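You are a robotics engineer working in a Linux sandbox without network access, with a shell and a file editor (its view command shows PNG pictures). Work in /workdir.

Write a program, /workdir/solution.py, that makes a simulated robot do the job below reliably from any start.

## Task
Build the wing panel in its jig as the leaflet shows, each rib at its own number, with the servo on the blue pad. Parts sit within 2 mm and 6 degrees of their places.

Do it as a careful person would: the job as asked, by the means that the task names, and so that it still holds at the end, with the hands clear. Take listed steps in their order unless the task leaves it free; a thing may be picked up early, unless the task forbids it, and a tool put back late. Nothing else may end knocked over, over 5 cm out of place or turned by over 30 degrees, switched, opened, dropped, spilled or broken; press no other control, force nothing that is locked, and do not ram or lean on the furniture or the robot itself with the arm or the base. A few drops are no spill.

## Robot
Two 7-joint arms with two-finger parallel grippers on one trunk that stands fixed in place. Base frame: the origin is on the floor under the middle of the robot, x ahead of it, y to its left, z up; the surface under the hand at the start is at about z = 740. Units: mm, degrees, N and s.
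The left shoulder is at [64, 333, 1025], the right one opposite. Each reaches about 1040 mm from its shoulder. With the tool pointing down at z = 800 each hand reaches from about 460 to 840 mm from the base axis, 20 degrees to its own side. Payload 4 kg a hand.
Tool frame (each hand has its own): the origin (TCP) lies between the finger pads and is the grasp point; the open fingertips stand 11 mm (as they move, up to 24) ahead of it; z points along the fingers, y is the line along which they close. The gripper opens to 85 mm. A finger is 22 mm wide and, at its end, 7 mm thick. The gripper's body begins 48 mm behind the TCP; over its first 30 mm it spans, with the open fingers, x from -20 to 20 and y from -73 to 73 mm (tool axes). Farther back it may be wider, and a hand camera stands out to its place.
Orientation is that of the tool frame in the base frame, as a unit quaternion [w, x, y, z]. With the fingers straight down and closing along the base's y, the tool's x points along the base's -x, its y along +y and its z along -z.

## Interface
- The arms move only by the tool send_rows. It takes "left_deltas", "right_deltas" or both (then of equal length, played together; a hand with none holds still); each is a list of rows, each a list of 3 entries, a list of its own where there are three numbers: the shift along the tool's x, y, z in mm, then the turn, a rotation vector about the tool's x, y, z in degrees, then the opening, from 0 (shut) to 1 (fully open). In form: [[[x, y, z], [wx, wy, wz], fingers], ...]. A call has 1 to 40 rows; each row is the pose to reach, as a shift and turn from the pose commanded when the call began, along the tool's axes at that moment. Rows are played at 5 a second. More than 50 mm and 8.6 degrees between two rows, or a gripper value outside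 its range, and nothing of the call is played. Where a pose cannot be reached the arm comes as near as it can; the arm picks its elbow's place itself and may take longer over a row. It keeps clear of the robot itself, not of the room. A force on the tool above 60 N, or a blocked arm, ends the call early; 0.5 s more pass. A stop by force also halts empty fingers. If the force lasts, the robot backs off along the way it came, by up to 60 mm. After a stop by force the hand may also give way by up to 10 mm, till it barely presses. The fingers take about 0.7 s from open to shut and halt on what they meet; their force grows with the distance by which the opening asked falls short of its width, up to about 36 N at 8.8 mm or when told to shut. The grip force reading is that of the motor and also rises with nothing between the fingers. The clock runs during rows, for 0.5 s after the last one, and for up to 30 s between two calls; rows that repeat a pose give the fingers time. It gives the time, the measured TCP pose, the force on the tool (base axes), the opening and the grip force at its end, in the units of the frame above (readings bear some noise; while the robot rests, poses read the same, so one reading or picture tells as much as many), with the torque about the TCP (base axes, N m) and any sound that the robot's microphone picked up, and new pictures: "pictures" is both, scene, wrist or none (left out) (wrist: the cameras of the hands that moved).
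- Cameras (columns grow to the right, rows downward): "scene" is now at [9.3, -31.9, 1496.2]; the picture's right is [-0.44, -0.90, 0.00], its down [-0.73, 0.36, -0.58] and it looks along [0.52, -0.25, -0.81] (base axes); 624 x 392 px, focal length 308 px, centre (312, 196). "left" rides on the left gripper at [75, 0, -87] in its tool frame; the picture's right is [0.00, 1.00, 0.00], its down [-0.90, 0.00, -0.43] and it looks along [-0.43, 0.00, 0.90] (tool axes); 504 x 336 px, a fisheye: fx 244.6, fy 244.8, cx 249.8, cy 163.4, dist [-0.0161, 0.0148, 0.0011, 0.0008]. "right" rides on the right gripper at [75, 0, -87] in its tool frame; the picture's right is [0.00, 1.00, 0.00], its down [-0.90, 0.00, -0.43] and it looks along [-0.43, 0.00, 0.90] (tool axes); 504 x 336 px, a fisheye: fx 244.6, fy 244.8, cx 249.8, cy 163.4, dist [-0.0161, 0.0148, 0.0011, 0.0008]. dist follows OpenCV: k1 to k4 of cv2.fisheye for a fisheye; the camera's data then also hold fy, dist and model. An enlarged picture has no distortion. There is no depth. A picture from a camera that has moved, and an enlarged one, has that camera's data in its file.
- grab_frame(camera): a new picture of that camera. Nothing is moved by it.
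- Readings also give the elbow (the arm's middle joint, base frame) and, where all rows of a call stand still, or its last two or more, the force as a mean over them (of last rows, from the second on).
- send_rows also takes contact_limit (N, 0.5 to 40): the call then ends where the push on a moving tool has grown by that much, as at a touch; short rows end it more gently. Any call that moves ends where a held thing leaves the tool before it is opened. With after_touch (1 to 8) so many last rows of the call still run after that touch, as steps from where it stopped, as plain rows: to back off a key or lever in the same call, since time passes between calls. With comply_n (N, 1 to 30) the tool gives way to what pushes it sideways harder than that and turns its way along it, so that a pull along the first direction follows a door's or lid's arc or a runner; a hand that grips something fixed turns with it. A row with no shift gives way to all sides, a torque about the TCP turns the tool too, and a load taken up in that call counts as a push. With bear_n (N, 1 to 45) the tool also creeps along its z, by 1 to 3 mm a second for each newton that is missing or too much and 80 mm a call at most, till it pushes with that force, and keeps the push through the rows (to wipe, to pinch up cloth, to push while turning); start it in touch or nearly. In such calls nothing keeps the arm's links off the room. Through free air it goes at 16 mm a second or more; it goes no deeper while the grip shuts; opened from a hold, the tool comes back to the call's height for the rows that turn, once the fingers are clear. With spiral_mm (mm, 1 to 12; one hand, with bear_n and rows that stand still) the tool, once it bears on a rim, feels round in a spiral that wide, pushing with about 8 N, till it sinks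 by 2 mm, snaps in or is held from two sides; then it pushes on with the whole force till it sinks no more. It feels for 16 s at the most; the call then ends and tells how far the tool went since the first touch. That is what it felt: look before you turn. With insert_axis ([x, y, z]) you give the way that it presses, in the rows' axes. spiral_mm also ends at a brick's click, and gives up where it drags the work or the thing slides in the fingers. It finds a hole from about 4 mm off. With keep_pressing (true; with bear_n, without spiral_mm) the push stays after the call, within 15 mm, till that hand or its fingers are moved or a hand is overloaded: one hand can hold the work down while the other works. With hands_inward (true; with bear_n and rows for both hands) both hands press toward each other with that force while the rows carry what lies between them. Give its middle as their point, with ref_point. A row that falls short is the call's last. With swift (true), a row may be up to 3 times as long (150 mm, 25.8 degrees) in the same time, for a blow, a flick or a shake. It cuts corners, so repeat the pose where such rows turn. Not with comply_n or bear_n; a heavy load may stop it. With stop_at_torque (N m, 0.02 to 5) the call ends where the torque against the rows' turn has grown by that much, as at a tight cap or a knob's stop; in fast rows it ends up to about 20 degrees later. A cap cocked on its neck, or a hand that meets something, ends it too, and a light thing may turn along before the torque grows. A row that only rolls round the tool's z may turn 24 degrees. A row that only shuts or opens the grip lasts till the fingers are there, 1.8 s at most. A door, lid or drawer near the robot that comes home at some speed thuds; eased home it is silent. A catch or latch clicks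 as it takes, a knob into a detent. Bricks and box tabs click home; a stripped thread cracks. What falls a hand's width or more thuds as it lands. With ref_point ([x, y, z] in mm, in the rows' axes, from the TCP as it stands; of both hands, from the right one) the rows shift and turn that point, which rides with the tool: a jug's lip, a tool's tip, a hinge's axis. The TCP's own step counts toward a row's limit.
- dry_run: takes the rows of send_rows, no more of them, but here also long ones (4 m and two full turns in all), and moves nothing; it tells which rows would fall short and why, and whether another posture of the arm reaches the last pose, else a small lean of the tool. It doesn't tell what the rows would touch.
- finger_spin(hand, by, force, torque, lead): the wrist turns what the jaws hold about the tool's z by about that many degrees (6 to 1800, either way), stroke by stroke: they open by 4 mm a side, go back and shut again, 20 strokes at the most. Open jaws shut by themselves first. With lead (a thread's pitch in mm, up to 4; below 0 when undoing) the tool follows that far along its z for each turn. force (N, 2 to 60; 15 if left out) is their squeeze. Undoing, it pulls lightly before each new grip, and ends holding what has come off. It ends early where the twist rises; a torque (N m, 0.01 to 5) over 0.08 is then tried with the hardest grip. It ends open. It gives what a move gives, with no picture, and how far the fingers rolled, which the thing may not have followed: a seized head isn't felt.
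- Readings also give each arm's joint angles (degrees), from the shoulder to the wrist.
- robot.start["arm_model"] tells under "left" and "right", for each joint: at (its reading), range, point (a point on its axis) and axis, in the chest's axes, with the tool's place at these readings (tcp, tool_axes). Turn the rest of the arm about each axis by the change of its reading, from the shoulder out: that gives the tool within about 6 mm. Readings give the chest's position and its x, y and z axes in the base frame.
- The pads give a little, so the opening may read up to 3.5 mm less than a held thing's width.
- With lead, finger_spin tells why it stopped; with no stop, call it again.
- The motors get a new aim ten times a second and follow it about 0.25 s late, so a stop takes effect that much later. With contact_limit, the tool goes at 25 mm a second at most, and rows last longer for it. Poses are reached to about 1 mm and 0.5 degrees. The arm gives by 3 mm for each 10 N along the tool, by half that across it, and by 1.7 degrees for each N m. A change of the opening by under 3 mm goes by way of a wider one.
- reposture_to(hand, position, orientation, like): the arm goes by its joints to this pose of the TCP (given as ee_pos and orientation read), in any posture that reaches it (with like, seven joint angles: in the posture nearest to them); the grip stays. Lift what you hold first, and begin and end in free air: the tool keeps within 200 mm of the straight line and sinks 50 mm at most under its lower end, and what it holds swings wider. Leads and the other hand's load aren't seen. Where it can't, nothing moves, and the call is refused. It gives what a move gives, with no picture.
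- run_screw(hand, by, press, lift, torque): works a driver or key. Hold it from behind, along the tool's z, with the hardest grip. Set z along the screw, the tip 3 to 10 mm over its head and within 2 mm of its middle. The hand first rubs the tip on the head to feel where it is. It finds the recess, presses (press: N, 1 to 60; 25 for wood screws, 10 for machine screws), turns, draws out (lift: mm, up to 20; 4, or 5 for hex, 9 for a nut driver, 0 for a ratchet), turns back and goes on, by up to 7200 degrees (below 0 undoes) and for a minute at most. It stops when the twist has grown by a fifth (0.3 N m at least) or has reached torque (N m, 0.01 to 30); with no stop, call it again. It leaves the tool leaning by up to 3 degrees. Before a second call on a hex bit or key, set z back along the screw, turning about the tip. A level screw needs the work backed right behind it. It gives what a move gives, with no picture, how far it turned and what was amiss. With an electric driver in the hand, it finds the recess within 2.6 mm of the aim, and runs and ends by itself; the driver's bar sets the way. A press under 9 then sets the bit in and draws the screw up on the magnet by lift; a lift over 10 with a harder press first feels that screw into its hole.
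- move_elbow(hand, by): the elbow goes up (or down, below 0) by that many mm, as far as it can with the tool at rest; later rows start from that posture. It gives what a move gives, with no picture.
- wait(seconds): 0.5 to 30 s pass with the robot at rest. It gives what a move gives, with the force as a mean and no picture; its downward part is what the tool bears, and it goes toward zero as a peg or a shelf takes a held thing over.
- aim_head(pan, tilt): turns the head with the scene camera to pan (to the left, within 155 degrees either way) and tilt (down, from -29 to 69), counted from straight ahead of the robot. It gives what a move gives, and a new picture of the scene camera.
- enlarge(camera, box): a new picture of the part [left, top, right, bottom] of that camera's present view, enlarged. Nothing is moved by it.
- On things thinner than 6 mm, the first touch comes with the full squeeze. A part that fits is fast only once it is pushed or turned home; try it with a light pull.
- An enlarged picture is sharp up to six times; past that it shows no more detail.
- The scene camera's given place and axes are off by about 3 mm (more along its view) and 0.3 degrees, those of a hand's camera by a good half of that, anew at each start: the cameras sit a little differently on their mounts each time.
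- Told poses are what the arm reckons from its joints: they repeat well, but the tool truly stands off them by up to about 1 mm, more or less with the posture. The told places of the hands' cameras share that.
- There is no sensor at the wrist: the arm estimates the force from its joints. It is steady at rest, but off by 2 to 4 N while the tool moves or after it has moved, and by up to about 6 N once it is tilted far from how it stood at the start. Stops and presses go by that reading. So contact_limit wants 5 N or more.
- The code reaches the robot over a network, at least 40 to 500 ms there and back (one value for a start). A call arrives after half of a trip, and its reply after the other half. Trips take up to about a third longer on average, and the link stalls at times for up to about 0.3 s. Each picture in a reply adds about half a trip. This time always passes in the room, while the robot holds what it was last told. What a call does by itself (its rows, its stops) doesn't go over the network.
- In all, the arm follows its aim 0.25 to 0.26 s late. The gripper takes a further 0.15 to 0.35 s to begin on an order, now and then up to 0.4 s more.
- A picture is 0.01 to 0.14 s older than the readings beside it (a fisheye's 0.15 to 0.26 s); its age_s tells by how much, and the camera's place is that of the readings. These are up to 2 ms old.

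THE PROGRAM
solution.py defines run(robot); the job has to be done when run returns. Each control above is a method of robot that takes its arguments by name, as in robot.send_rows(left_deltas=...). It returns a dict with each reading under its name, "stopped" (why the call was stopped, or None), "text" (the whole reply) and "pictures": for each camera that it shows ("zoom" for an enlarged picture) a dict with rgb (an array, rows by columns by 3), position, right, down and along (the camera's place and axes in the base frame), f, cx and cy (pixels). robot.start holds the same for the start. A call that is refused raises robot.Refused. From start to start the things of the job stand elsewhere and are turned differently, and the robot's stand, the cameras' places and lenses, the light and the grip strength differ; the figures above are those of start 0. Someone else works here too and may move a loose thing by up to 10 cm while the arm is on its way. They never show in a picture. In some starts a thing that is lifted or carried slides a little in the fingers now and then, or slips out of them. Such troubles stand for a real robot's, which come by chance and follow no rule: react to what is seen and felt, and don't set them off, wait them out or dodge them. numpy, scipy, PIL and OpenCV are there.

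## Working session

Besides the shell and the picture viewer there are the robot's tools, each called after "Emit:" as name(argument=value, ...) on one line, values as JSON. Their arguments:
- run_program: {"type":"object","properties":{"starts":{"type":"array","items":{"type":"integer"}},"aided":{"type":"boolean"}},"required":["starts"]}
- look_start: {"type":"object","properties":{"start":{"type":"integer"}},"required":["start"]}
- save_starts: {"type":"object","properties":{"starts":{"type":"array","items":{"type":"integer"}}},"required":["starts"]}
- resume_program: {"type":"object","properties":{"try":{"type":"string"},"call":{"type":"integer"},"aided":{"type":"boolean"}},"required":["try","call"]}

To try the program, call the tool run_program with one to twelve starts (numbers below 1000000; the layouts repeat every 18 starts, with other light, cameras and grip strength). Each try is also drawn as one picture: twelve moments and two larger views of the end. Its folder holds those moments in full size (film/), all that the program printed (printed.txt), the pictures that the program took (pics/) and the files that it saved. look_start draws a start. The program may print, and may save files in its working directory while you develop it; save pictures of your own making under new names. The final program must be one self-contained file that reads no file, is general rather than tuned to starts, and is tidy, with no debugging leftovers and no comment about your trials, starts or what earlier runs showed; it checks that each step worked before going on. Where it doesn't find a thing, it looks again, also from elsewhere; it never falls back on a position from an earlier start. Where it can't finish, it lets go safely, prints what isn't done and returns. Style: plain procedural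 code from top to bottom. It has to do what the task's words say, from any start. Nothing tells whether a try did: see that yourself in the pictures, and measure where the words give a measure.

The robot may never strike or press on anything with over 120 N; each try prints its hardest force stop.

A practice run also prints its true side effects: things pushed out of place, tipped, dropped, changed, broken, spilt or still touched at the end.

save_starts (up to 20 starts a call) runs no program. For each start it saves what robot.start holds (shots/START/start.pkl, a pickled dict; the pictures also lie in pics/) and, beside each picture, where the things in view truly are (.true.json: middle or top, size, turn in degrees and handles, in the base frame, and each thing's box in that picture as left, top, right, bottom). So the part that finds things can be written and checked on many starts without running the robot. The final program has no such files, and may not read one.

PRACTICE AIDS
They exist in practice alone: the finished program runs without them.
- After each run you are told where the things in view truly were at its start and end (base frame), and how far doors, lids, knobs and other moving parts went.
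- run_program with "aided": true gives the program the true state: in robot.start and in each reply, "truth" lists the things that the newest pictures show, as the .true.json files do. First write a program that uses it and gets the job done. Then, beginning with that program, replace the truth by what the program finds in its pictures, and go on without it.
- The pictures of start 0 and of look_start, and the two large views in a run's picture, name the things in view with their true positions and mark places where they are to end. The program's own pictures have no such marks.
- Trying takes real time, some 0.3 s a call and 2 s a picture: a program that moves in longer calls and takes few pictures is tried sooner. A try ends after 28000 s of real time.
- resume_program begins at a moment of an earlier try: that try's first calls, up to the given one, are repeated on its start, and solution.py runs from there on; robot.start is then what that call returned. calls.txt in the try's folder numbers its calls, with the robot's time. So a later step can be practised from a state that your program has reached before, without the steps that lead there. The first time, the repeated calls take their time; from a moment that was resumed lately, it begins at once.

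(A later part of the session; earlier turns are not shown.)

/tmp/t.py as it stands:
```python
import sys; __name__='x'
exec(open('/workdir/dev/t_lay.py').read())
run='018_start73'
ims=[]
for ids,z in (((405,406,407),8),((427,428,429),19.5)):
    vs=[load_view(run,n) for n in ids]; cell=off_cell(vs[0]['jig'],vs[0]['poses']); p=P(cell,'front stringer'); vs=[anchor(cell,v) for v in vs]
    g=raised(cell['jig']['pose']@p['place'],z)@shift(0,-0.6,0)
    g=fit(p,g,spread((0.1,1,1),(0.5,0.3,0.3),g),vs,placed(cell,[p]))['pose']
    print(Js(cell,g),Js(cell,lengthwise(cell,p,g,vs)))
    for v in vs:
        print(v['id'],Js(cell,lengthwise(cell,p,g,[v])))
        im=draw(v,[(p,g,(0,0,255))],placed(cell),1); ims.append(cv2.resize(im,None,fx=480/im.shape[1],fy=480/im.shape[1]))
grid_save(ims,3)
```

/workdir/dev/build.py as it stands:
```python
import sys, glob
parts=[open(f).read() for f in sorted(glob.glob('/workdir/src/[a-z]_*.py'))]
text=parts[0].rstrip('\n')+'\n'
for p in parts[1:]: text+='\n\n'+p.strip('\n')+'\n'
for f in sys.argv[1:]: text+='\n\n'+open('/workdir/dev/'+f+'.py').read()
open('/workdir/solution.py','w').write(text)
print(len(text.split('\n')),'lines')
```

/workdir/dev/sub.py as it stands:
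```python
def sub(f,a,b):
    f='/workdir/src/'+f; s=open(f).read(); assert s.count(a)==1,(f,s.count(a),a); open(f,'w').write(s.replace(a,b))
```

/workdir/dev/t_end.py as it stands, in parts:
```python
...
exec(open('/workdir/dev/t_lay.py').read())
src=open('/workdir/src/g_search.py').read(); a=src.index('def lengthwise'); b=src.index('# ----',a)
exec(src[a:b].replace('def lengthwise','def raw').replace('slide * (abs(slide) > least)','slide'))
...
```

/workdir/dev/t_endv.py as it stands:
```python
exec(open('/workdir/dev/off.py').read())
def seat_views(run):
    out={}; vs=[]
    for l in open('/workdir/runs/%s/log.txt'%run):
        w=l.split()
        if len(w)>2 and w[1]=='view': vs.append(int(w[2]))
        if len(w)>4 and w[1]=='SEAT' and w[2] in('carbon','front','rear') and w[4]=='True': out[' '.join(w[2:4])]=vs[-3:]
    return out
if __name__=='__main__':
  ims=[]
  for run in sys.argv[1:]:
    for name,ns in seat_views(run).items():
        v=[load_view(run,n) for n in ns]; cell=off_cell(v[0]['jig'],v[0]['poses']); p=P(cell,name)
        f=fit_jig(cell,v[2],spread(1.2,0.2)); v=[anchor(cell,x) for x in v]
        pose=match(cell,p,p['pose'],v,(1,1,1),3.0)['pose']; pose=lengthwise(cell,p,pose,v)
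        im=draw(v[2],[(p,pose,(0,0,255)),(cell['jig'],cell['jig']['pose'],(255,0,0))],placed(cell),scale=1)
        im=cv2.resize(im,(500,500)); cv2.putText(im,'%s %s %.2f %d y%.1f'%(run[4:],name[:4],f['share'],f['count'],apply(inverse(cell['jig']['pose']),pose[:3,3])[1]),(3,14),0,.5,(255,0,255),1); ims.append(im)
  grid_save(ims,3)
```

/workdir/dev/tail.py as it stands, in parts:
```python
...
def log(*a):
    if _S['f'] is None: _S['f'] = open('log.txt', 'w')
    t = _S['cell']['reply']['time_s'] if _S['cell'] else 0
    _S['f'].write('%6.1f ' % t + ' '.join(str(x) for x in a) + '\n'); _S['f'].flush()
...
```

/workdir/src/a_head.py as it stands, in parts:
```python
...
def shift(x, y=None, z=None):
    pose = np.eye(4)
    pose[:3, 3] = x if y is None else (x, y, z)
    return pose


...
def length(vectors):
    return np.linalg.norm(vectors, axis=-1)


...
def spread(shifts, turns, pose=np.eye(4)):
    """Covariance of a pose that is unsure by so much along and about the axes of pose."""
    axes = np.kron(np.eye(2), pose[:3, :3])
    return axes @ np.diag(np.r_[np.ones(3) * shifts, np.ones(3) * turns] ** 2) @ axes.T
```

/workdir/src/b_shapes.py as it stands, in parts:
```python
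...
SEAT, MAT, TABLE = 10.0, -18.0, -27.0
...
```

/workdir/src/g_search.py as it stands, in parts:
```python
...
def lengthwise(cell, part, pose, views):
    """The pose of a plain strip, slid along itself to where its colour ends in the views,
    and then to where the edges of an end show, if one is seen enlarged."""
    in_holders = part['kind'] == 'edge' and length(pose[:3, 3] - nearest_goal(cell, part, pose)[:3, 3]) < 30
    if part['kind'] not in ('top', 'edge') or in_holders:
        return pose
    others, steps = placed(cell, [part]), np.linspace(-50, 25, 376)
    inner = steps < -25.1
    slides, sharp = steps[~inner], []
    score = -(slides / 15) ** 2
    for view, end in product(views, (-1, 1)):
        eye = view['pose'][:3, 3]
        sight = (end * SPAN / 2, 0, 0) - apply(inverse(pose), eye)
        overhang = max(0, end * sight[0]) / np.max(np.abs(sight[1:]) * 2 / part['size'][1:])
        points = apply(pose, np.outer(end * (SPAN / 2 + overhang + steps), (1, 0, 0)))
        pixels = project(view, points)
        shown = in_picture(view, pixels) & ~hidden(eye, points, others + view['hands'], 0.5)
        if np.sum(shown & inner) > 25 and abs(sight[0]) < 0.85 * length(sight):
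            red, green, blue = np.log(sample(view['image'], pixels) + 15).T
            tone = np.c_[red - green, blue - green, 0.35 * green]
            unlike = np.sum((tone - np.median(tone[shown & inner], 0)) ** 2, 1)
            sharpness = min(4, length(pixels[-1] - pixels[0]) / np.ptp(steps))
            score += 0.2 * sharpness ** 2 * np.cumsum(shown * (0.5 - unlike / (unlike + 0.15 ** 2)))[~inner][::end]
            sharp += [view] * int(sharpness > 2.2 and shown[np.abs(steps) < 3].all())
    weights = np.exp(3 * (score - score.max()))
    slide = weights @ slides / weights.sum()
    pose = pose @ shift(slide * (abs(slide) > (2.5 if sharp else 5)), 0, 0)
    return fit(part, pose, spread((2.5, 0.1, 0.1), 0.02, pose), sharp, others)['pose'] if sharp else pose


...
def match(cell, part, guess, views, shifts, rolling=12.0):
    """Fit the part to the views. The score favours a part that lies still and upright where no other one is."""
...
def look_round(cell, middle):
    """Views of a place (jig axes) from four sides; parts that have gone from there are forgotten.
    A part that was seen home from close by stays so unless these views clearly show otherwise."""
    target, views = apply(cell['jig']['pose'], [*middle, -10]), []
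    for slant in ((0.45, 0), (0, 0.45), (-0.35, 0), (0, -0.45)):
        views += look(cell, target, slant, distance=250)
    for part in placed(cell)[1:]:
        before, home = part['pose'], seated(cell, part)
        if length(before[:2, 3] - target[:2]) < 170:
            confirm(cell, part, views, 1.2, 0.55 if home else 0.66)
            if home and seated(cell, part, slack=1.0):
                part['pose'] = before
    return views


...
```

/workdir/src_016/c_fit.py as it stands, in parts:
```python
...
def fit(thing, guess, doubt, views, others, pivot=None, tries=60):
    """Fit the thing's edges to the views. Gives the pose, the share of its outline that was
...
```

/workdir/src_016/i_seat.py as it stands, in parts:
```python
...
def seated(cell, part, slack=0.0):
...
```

View /workdir/v/m.png

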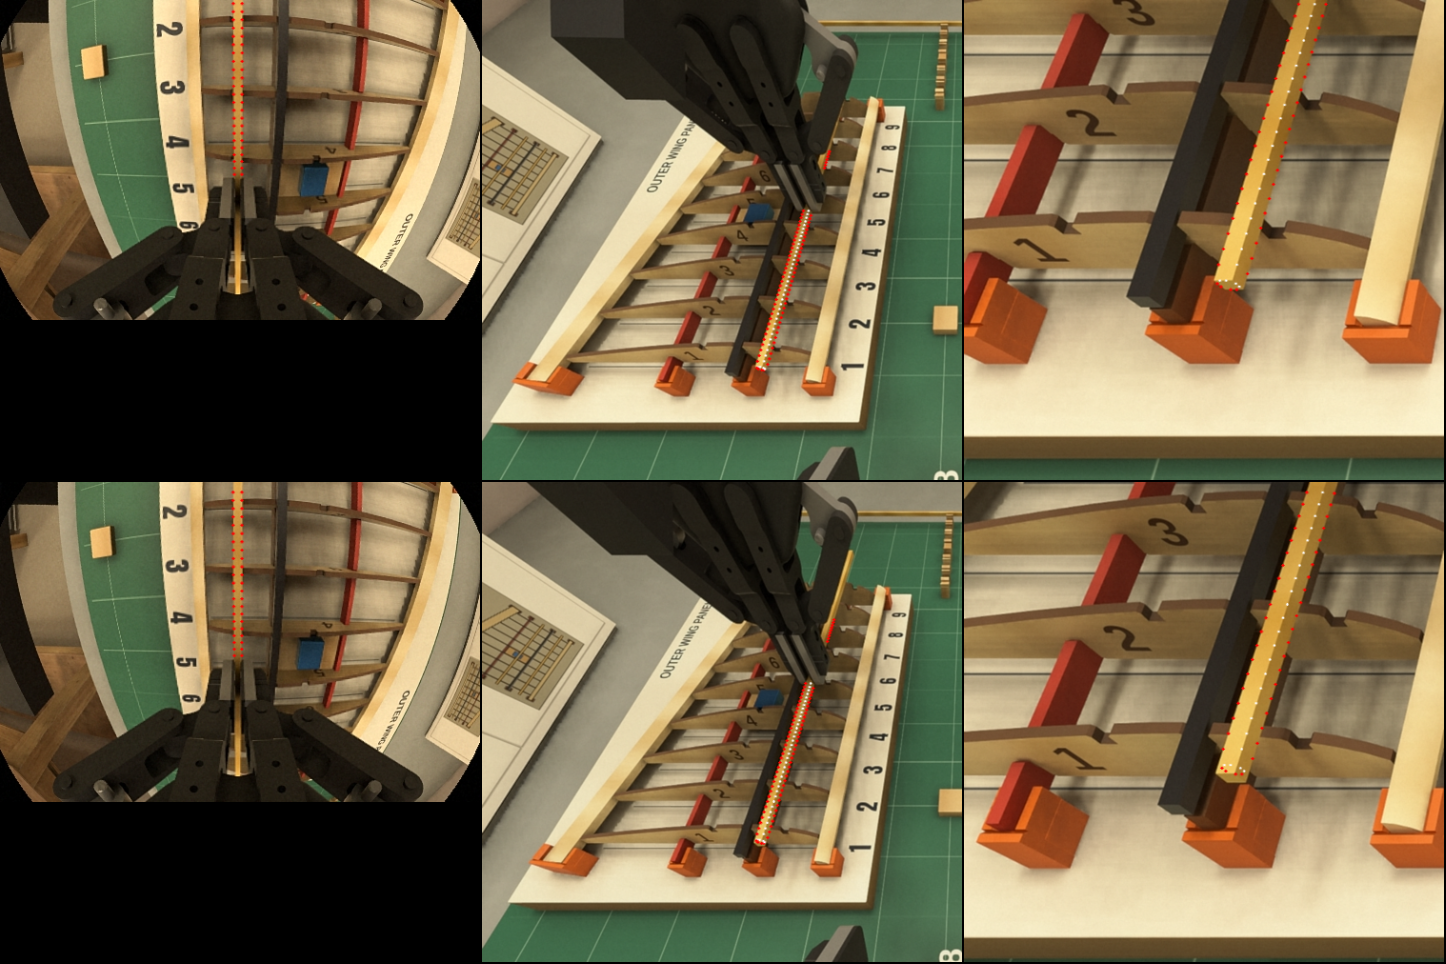

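```bash
cd /workdir && python3 - <<'E'
import sys; sys.path.insert(0,'dev')
from sub import sub
sub('g_search.py',"""    pose = pose @ shift(slide * (abs(slide) > (2.5 if sharp else 5)), 0, 0)
    return fit(part, pose, spread((2.5, 0.1, 0.1), 0.02, pose), sharp, others)['pose'] if sharp else pose
""","""    if not sharp:
        return pose @ shift(slide * (abs(slide) > 5), 0, 0)
    fits = [fit(part, pose @ shift(step, 0, 0), spread((2.5, 0.1, 0.1), 0.02, pose), sharp, others)
            for step in {0, slide * (abs(slide) > 2.5)}]
    return max(fits, key=lambda found: found['count'] * (found['share'] - 0.5))['pose']
""")
sub('g_search.py','''    """The pose of a plain strip, slid along itself to where its colour ends in the views,
    and then to where the edges of an end show, if one is seen enlarged."""''','''    """The pose of a plain strip, slid along itself to where its colour ends in the views.
    If an end is seen enlarged, its edges have the last word."""''')
sub('g_search.py','''    A part that was seen home from close by stays so unless these views clearly show otherwise."""''','''    A part that was seen home from close by stays so unless these views clearly show otherwise,
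    and so does a comb under ribs that are home."""''')
sub('g_search.py','''        if length(before[:2, 3] - target[:2]) < 170:
''','''        pinned = part['kind'] == 'comb' and any(seated(cell, rib) for rib in cell['parts'] if rib['kind'] == 'rib')
        if length(before[:2, 3] - target[:2]) < 170 and not (home and pinned):
''')
E
python3 /tmp/t.py; cat dev/t_end2.py; cat > dev/t_home.py <<'E'
import sys,re,glob,numpy as np,collections
D=collections.defaultdict(list)
G={'dark comb':(0,0,16.5),'red comb':(52,0,14.5),'leading edge':(-46.45,0,14.5),'trailing edge':(113.85,0,12.5),'servo':(26.5,19,19),'carbon spar':(0,0,28.5),'front stringer':(-22.8,0,26),'rear stringer':(24,0,28)}
G.update({'rib %d'%n:(46-3*n,190-38*n,20.5) for n in range(1,10)})
for f in sorted(sum((glob.glob('/workdir/runs/%s_*/log.txt'%b) for b in sys.argv[1:]),[])):
    home=set(); seat=None
    for l in open(f):
        m=re.match(r'\s*([\d.]+)\s+SEAT (.*?) True .*True$',l)
        if m: home.add(m[2])
        m=re.match(r'\s*([\d.]+) ===== (.*)',l)
        if m:
            if m[2] in home: print('REDO',f[14:-8],m[1],m[2])
            home.discard(m[2])
        m=re.match(r'\s*([\d.]+)\s+confirm (.*?) (True|False) ([\d.-]+)/([\d.]+) (\d+) (?:\[(.*?)\])?',l)
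        if m and m[2] in home:
            if m[3]=='False': print('false',f[14:-8],l.strip()[:90]); continue
            D[m[2]].append([float(m[4]),float(m[5])]+list(np.array(m[7].split(),float)-G[m[2]]))
np.set_printoptions(precision=2,suppress=True,linewidth=200)
for k,v in D.items():
    v=np.array(v); print('%-15s'%k,len(v),'min',v.min(0),'max',v.max(0)[2:],'mean',v.mean(0)[2:])
E
python3 dev/t_home.py 016 017 018
```

```text
[-22.2  -0.   34.1] y90.0 p-0.0 r0 [-22.2  -0.   34. ] y90.0 p-0.0 r0
405 [-22.2  -0.   34.1] y90.0 p-0.0 r0
406 [-22.2  -0.   34.1] y90.0 p-0.0 r0
407 [-22.2  -0.   34. ] y90.0 p-0.0 r0
[-22.   -0.   45.1] y90.1 p-0.2 r-0 [-22.1   2.1  45.1] y90.1 p-0.2 r-0
427 [-22.   -0.   45.1] y90.1 p-0.2 r-0
428 [-22.   -0.   45.1] y90.1 p-0.2 r-0
429 [-22.1   2.1  45.1] y90.1 p-0.2 r-0
import sys; args=sys.argv[1:]; __name__='x'
exec(open('/workdir/dev/t_endv.py').read())
TR={44:(1,2,1),46:(1,1,2),48:(2,2,1),50:(1,0,0),53:(2,2,1),43:(1,2,2),40:(2,1,2),37:(1,2,1)}
E=[]
for st,tr in TR.items():
    run='016_start%d'%st; out=[]
    for (name,ns),t in zip(sorted(seat_views(run).items()),tr):
        v=[load_view(run,n) for n in ns]; cell=off_cell(v[0]['jig'],v[0]['poses']); p=P(cell,name); v=[anchor(cell,x) for x in v]
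        pose=match(cell,p,p['pose'],v,(1,1,1),3.0)['pose']
        r=[apply(inverse(cell['jig']['pose']),lengthwise(cell,p,pose@shift(d,0,0),v)[:3,3])[1] for d in (0,-2,2,-5,5,-12,12)]
        E.append(r[0]-t); out.append('%s %d: '%(name[:2],t)+' '.join('%.1f'%x for x in r))
    print(st,' | '.join(out))
print(np.mean(E),np.std(E))
REDO 016_start47 1206.5 rib 4
REDO 018_start66 1536.7 leading edge
REDO 018_start70 2298.4 dark comb
false 018_start70 2391.8   confirm carbon spar False 0.09/0.69 284 None
REDO 018_start70 2719.1 front stringer
REDO 018_start70 2783.8 rear stringer
dark comb       146 min [ 0.59  0.13 -0.7  -0.9  -1.  ] max [1.1 0.6 1.7] mean [0.3  0.13 0.25]
red comb        149 min [ 0.59  0.92 -0.3  -0.9  -0.6 ] max [0.6 0.7 0.5] mean [0.18 0.23 0.08]
leading edge    135 min [ 0.46  0.63 -0.25 -0.7  -0.2 ] max [0.85 0.8  2.4 ] mean [ 0.27 -0.04  0.37]
trailing edge   138 min [ 0.42  0.92 -0.05 -0.6  -0.9 ] max [0.55 0.8  0.4 ] mean [0.21 0.12 0.03]
rib 1           163 min [ 0.62  0.92 -0.4  -1.   -0.8 ] max [0.8 0.8 0.8] mean [ 0.15 -0.1   0.05]
rib 2           152 min [ 0.62  0.78 -0.6  -1.   -0.6 ] max [0.8 0.7 1. ] mean [ 0.16 -0.12  0.26]
rib 3           144 min [ 0.6   0.94 -0.4  -1.   -0.5 ] max [0.6 0.9 0.6] mean [ 0.14  0.06 -0.03]
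rib 4           103 min [ 0.58  0.8  -0.9  -0.4  -0.7 ] max [0.6 0.8 3.5] mean [ 0.14  0.05 -0.25]
rib 5           99 min [ 0.6   0.87 -0.7  -0.5  -0.6 ] max [0.6 0.8 0.7] mean [ 0.12  0.19 -0.27]
rib 6           92 min [ 0.6   0.88 -0.6  -0.9  -0.6 ] max [0.6 1.  1. ] mean [ 0.18  0.31 -0.15]
rib 7           90 min [ 0.65  0.78 -0.3  -0.3  -0.7 ] max [0.7 1.1 0.6] mean [ 0.2   0.28 -0.18]
rib 8           87 min [ 0.64  0.85 -0.4  -0.2  -0.4 ] max [0.8 1.3 0.7] mean [0.26 0.57 0.27]
rib 9           81 min [ 0.67  0.79 -0.4  -0.3  -0.3 ] max [0.7 1.  0.7] mean [0.23 0.44 0.16]
servo           56 min [ 0.68  0.5  -0.7  -0.7  -0.4 ] max [0.6 1.4 0.2] mean [ 0.16  0.27 -0.15]
carbon spar     62 min [ 0.61  0.25 -0.6  -1.1  -1.2 ] max [1.  1.  0.7] mean [ 0.2  -0.19  0.16]
front stringer  49 min [   0.79    0.91   -0.7  -232.    -30.  ] max [42.8  1.4  1.3] mean [ 1.01 -4.82 -0.01]
rear stringer   33 min [ 0.79  0.87 -0.4  -1.2   0.3 ] max [1.  1.4 1.8] mean [ 0.25 -0.15  0.9 ]
```

```bash
cd /workdir && grep -E "leading edge|SETBACK|=====" runs/018_start66/log.txt | awk '$1>300 && $1<1800' | sed 's/  */ /g' | cut -c1-130 | tail -42; python3 dev/t_end2.py
```

```text
 422.6 confirm leading edge True 0.72/0.99 306 [-46. -0.3 14.5] y90.1 p-0.1 r4 S
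 422.6 SEAT leading edge True [ 0.43 -0.3 0.01 -0.06 3.91 0.07] True
 422.6 ===== trailing edge
 471.6 ===== rib 1
 512.5 ===== rib 2
 544.5 SETBACK in check_hold it slipped out of the fingers
 570.2 confirm leading edge True 0.50/0.74 580 [-46.1 -0.1 14.6] y90.0 p-0.0 r4 S
 591.5 ===== rib 2
 591.5 SETBACK in locate it has moved
 623.4 confirm leading edge True 0.50/0.78 583 [-46.1 -0.2 14.9] y90.0 p-0.0 r3 S
 658.4 ===== rib 2
 703.1 ===== rib 2
 743.9 ===== rib 3
 786.5 ===== rib 4
 816.2 SETBACK in check_hold it slipped out of the fingers
 841.0 confirm leading edge True 0.51/0.72 569 [-46.2 -0.1 14.5] y90.0 p0.0 r3 S
 861.3 confirm leading edge True 0.52/0.70 596 [-46.2 -0.6 14.7] y90.0 p0.0 r4 S
 948.1 confirm leading edge True 0.50/0.67 602 [-46.5 -0.2 14.7] y90.0 p0.0 r8 S
 969.1 ===== rib 4
1018.1 ===== rib 5
1062.7 ===== rib 6
1095.7 SETBACK in check_hold it slipped out of the fingers
1120.6 confirm leading edge True 0.50/0.66 563 [-46.2 0.4 14.8] y90.0 p-0.0 r4 S
1141.4 confirm leading edge True 0.64/0.82 589 [-46.1 -0.2 15. ] y90.0 p-0.1 r3 S
1155.5 ===== rib 6
1196.9 ===== rib 7
1242.9 ===== rib 8
1287.8 ===== rib 9
1320.3 SETBACK in check_hold it slipped out of the fingers
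1345.8 confirm leading edge True 0.54/0.66 537 [-46. -0.3 14.9] y90.0 p0.0 r4 S
1387.7 ===== rib 9
1437.5 ===== servo
1474.4 SETBACK in check_hold it slipped out of the fingers
1499.6 confirm leading edge True 0.57/0.64 534 [-46. -0.1 14.8] y90.0 p-0.0 r3 S
1516.2 confirm leading edge True 0.71/0.66 497 [-46.4 -0.6 16.9] y90.0 p-0.3 r6 
1536.7 ===== leading edge
1577.2 confirm leading edge True 0.64/0.90 295 [-46.2 -0.1 14.5] y90.0 p0.0 r2 S
1577.2 ===== servo
1622.3 ===== carbon spar
1669.2 ===== front stringer
1724.2 ===== front stringer
1770.7 ===== front stringer
44 ca 1: 0.7 0.7 0.7 0.7 0.7 0.7 0.7 | fr 2: 1.9 1.9 1.9 1.9 1.9 1.9 1.9 | re 1: 0.7 0.7 0.7 0.7 0.7 0.7 0.7
46 ca 1: 0.6 0.6 0.6 0.6 0.6 0.6 0.6 | fr 1: 0.7 0.7 0.7 0.7 0.7 0.7 0.7 | re 2: 0.7 0.8 0.8 0.8 0.8 0.8 0.8
48 ca 2: 1.0 1.0 1.0 1.0 1.0 1.0 1.0 | fr 2: 1.3 1.3 1.3 1.3 1.3 1.3 1.3 | re 1: 0.7 0.7 0.7 0.7 0.7 0.7 0.7
50 ca 1: 0.6 0.6 0.6 0.6 0.6 0.6 0.6 | fr 0: 0.1 0.1 0.1 0.1 0.1 0.1 0.1 | re 0: -0.4 -0.4 -0.4 -0.4 -0.4 -0.4 -0.4
53 ca 2: 0.8 0.8 0.8 0.9 0.8 0.8 0.8 | fr 2: 1.8 1.8 1.8 1.8 1.8 1.8 1.8 | re 1: 0.9 0.9 0.9 0.9 0.9 0.9 0.9
43 ca 1: 0.0 0.0 0.0 0.0 0.0 0.0 0.0 | fr 2: 1.8 1.8 1.8 1.8 1.8 1.8 1.8 | re 2: 1.3 1.3 1.3 1.3 1.3 1.3 1.3
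40 ca 2: 1.1 1.1 1.1 1.1 1.1 1.1 1.1 | fr 1: 0.6 0.6 0.6 0.6 0.6 0.6 0.6 | re 2: 1.6 1.6 1.6 1.6 1.6 1.6 1.6
37 ca 1: 0.3 0.3 0.3 0.3 0.3 0.3 0.3 | fr 2: 1.7 1.7 1.7 1.7 1.7 1.7 1.7 | re 1: 0.6 0.6 0.6 0.6 0.6 0.6 0.6
-0.4932195676759174 0.34906578510476943
```

```bash
cd /workdir && cat > dev/tip2.py <<'E'
# ---- development: force the drag
_PLAN.clear(); _PLAN.update({'0': {'rib 1': (20, 216, 24, 0, -50), 'stop': 'rib 2'}, '3': {'rib 1': (40, 220, 24, 0, 50), 'stop': 'rib 2'}})
_pg = plan_grasp; _once = []
def plan_grasp(cell, part, more=()):
    if part['name'] == 'rib 1' and abs(part['pose'][2, 2]) < 0.3 and not _once:
        _once.append(1); log('would be', _pg(cell, part, more) is not None); return None
    return _pg(cell, part, more)
_build0 = build
def build(cell):
    cell['parts'] = cell['parts'][4:] + cell['parts'][:4]
    _build0(cell)
E
python3 dev/build.py tail tip tip2; awk '/LOWER.*True/{f=1} f&&/confirm/{f=0; n=$3; if($3=="rib")n="rib"; s=($3=="servo")?$5:$6; split(s,a,"/"); if(!(n in m)||a[1]<m[n])m[n]=a[1]} END{for(k in m)print k,m[k]}' runs/01[678]_*/log.txt
```

```text
1901 lines
front 0.63
servo 0.65
dark 0.80
red 0.78
rib 0.73
carbon 0.72
rear 0.75
leading 0.55
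trailing 0.65
```

Emit:
run_program(starts=[0,3])

```text
start 0: the program ran to its end; ended at 786 s after 367 calls; force stops 0; side effects: none; picture: runs/019_start0/film.png
truly, at the start (base frame, mm): leading edge strip middle [540.0, -512.0, 765.0], turned -180.0 degrees; dark comb spar middle [540.0, -543.0, 767.0], turned 180.0 degrees; red comb spar middle [540.0, -572.0, 765.0], turned 180.0 degrees; trailing edge strip middle [540.0, -608.0, 763.0], turned -180.0 degrees; carbon spar middle [540.0, -644.0, 763.0], turned 180.0 degrees; spruce stringer middle [540.0, -673.0, 763.0], turned 180.0 degrees; spruce stringer middle [540.0, -702.0, 763.0], turned 180.0 degrees; wing rib middle [622.0, 25.0, 767.0], turned -90.0 degrees; wing rib middle [622.0, 105.0, 767.0], turned -90.0 degrees; wing rib middle [622.0, -15.0, 767.0], turned -90.0 degrees; wing rib middle [622.0, 65.0, 767.0], turned -90.0 degrees; wing rib middle [438.0, 85.0, 767.0], turned -90.0 degrees; wing rib middle [438.0, 5.0, 767.0], turned -90.0 degrees; wing rib middle [438.0, 125.0, 767.0], turned -90.0 degrees; wing rib middle [438.0, -35.0, 767.0], turned -90.0 degrees; wing rib middle [438.0, 45.0, 767.0], turned -90.0 degrees
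truly, at the end (base frame, mm): leading edge strip middle [540.0, -512.0, 765.0], turned 180.0 degrees; dark comb spar middle [540.0, -543.0, 767.0], turned 180.0 degrees; red comb spar middle [540.0, -572.0, 765.0], turned 180.0 degrees; trailing edge strip middle [540.0, -608.0, 763.0], turned 180.0 degrees; carbon spar middle [540.0, -644.0, 763.0], turned 180.0 degrees; spruce stringer middle [540.0, -673.0, 763.0], turned 180.0 degrees; spruce stringer middle [540.0, -702.0, 763.0], turned 180.0 degrees; wing rib middle [563.0, -127.0, 777.0], turned -91.0 degrees; wing rib middle [622.0, 105.0, 767.0], turned -90.0 degrees; wing rib middle [622.0, -15.0, 767.0], turned -90.0 degrees; wing rib middle [622.0, 65.0, 767.0], turned -90.0 degrees; wing rib middle [438.0, 85.0, 767.0], turned -90.0 degrees; wing rib middle [438.0, 5.0, 767.0], turned -90.0 degrees; wing rib middle [438.0, 125.0, 767.0], turned -90.0 degrees; wing rib middle [438.0, -35.0, 767.0], turned -90.0 degrees; wing rib middle [438.0, 45.0, 767.0], turned -90.0 degrees
/workdir/runs/019_start0
rib 1: it has moved
Not done, out of place: rib 1, rib 2, rib 3, rib 4, rib 5, rib 6, rib 7, rib 8, rib 9, servo, carbon spar, front stringer, rear stringer, dark comb, red comb, leading edge, trailing edge

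start 3: the program ran to its end; ended at 736 s after 376 calls; force stops 0; side effects: none; picture: runs/019_start3/film.png
truly, at the start (base frame, mm): leading edge strip middle [540.0, -612.0, 765.0], turned -180.0 degrees; dark comb spar middle [540.0, -643.0, 767.0], turned -180.0 degrees; red comb spar middle [540.0, -672.0, 765.0], turned -180.0 degrees; trailing edge strip middle [540.0, -708.0, 763.0], turned -180.0 degrees; carbon spar middle [540.0, -744.0, 763.0], turned -180.0 degrees; spruce stringer middle [540.0, -773.0, 763.0], turned -180.0 degrees; spruce stringer middle [540.0, -802.0, 763.0], turned -180.0 degrees; wing rib middle [622.0, -75.0, 767.0], turned -90.0 degrees; wing rib middle [622.0, 5.0, 767.0], turned -90.0 degrees; wing rib middle [622.0, -115.0, 767.0], turned -90.0 degrees; wing rib middle [622.0, -35.0, 767.0], turned -90.0 degrees; wing rib middle [438.0, -15.0, 767.0], turned -90.0 degrees; wing rib middle [438.0, -95.0, 767.0], turned -90.0 degrees; wing rib middle [438.0, 25.0, 767.0], turned -90.0 degrees; wing rib middle [438.0, -135.0, 767.0], turned -90.0 degrees; wing rib middle [438.0, -55.0, 767.0], turned -90.0 degrees
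truly, at the end (base frame, mm): leading edge strip middle [540.0, -612.0, 765.0], turned -180.0 degrees; dark comb spar middle [540.0, -643.0, 767.0], turned -180.0 degrees; red comb spar middle [540.0, -672.0, 765.0], turned -180.0 degrees; trailing edge strip middle [540.0, -708.0, 763.0], turned -180.0 degrees; carbon spar middle [540.0, -744.0, 763.0], turned -180.0 degrees; spruce stringer middle [540.0, -773.0, 763.0], turned -180.0 degrees; spruce stringer middle [540.0, -802.0, 763.0], turned -180.0 degrees; wing rib middle [564.0, -227.0, 777.0], turned -90.0 degrees; wing rib middle [622.0, 5.0, 767.0], turned -90.0 degrees; wing rib middle [541.0, -851.0, 750.0], turned -90.0 degrees; wing rib middle [622.0, -35.0, 767.0], turned -90.0 degrees; wing rib middle [438.0, -15.0, 767.0], turned -90.0 degrees; wing rib middle [438.0, -95.0, 767.0], turned -90.0 degrees; wing rib middle [438.0, 25.0, 767.0], turned -90.0 degrees; wing rib middle [421.0, -371.0, 759.0], turned -180.0 degrees; wing rib middle [438.0, -55.0, 767.0], turned -90.0 degrees
/workdir/runs/019_start3
Not done, out of place: rib 1, rib 2, rib 3, rib 4, rib 5, rib 6, rib 7, rib 8, rib 9, servo, carbon spar, front stringer, rear stringer, dark comb, red comb, leading edge, trailing edge
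```

```bash
cd /workdir && ls runs | tail -8 && wc -l src/*.py && cat dev/build.py && cat dev/lg.sh
```

```text
018_start70
018_start71
018_start72
018_start73
018_start74
018_start75
019_start0
019_start3
  103 src/a_head.py
  214 src/b_shapes.py
  144 src/c_fit.py
   45 src/d_hand.py
  206 src/e_motion.py
  135 src/f_look.py
  321 src/g_search.py
  292 src/h_grasp.py
  117 src/i_seat.py
  203 src/k_run.py
 1780 total
import sys, glob
parts=[open(f).read() for f in sorted(glob.glob('/workdir/src/[a-z]_*.py'))]
text=parts[0].rstrip('\n')+'\n'
for p in parts[1:]: text+='\n\n'+p.strip('\n')+'\n'
for f in sys.argv[1:]: text+='\n\n'+open('/workdir/dev/'+f+'.py').read()
open('/workdir/solution.py','w').write(text)
print(len(text.split('\n')),'lines')
#!/bin/bash
# lg.sh RUN from to [all]
if [ -z "$4" ]; then awk -v a=$2 -v b=$3 '$1>=a && $1<=b' /workdir/runs/$1/log.txt | grep -v -E '^ *[0-9.]+ +(\.|view|anchor) ' | sed -e 's/  */ /g' -e 's/np\.//' | cut -c1-150
else awk -v a=$2 -v b=$3 '$1>=a && $1<=b' /workdir/runs/$1/log.txt | sed -e 's/  */ /g' -e 's/np\.//' -e 's/(right hand): the force on the tool changed by as mu/TOUCH/' | cut -c1-170; fi
```

```bash
cd /workdir && grep -E "DRAG|would be|TURN|PUTASIDE" runs/019_*/log.txt | head -40; ls dev
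```

```text
runs/019_start0/log.txt: 238.2 would be True
runs/019_start0/log.txt: 253.3 DRAG rib 1 True [ 46.9 224.1 -16.5] y1.0 p-0.0 r90
runs/019_start0/log.txt: 379.9 TURN rib 1
runs/019_start0/log.txt: 437.5 TURNED rib 1
runs/019_start3/log.txt: 282.3 PUTASIDE rib 8 [-100.     8.    -7.5] y-90.0 p-0.0 r0
runs/019_start3/log.txt: 293.1 would be True
runs/019_start3/log.txt: 293.1 DRAG rib 1 False [ 39.3 234.2 -14.9] y1.1 p0.1 r-90
runs/019_start3/log.txt: 337.4 PUTASIDE rib 3 [  20.  -472.   -16.5] y0.0 p-0.0 r0
runs/019_start3/log.txt: 373.3 TURN rib 1
runs/019_start3/log.txt: 426.1 TURNED rib 1
ba.pkl
ba.py
build.py
lg.sh
lib0.py
mont.py
off.py
show.py
slip.py
sub.py
t1.py
t2.py
t_conf.py
t_end.py
t_end2.py
t_endv.py
t_home.py
t_lay.py
t_mech.py
t_plan.py
t_rough.py
t_servo.py
t_srch.py
tail.py
tip.py
tip2.py
tools.py
```

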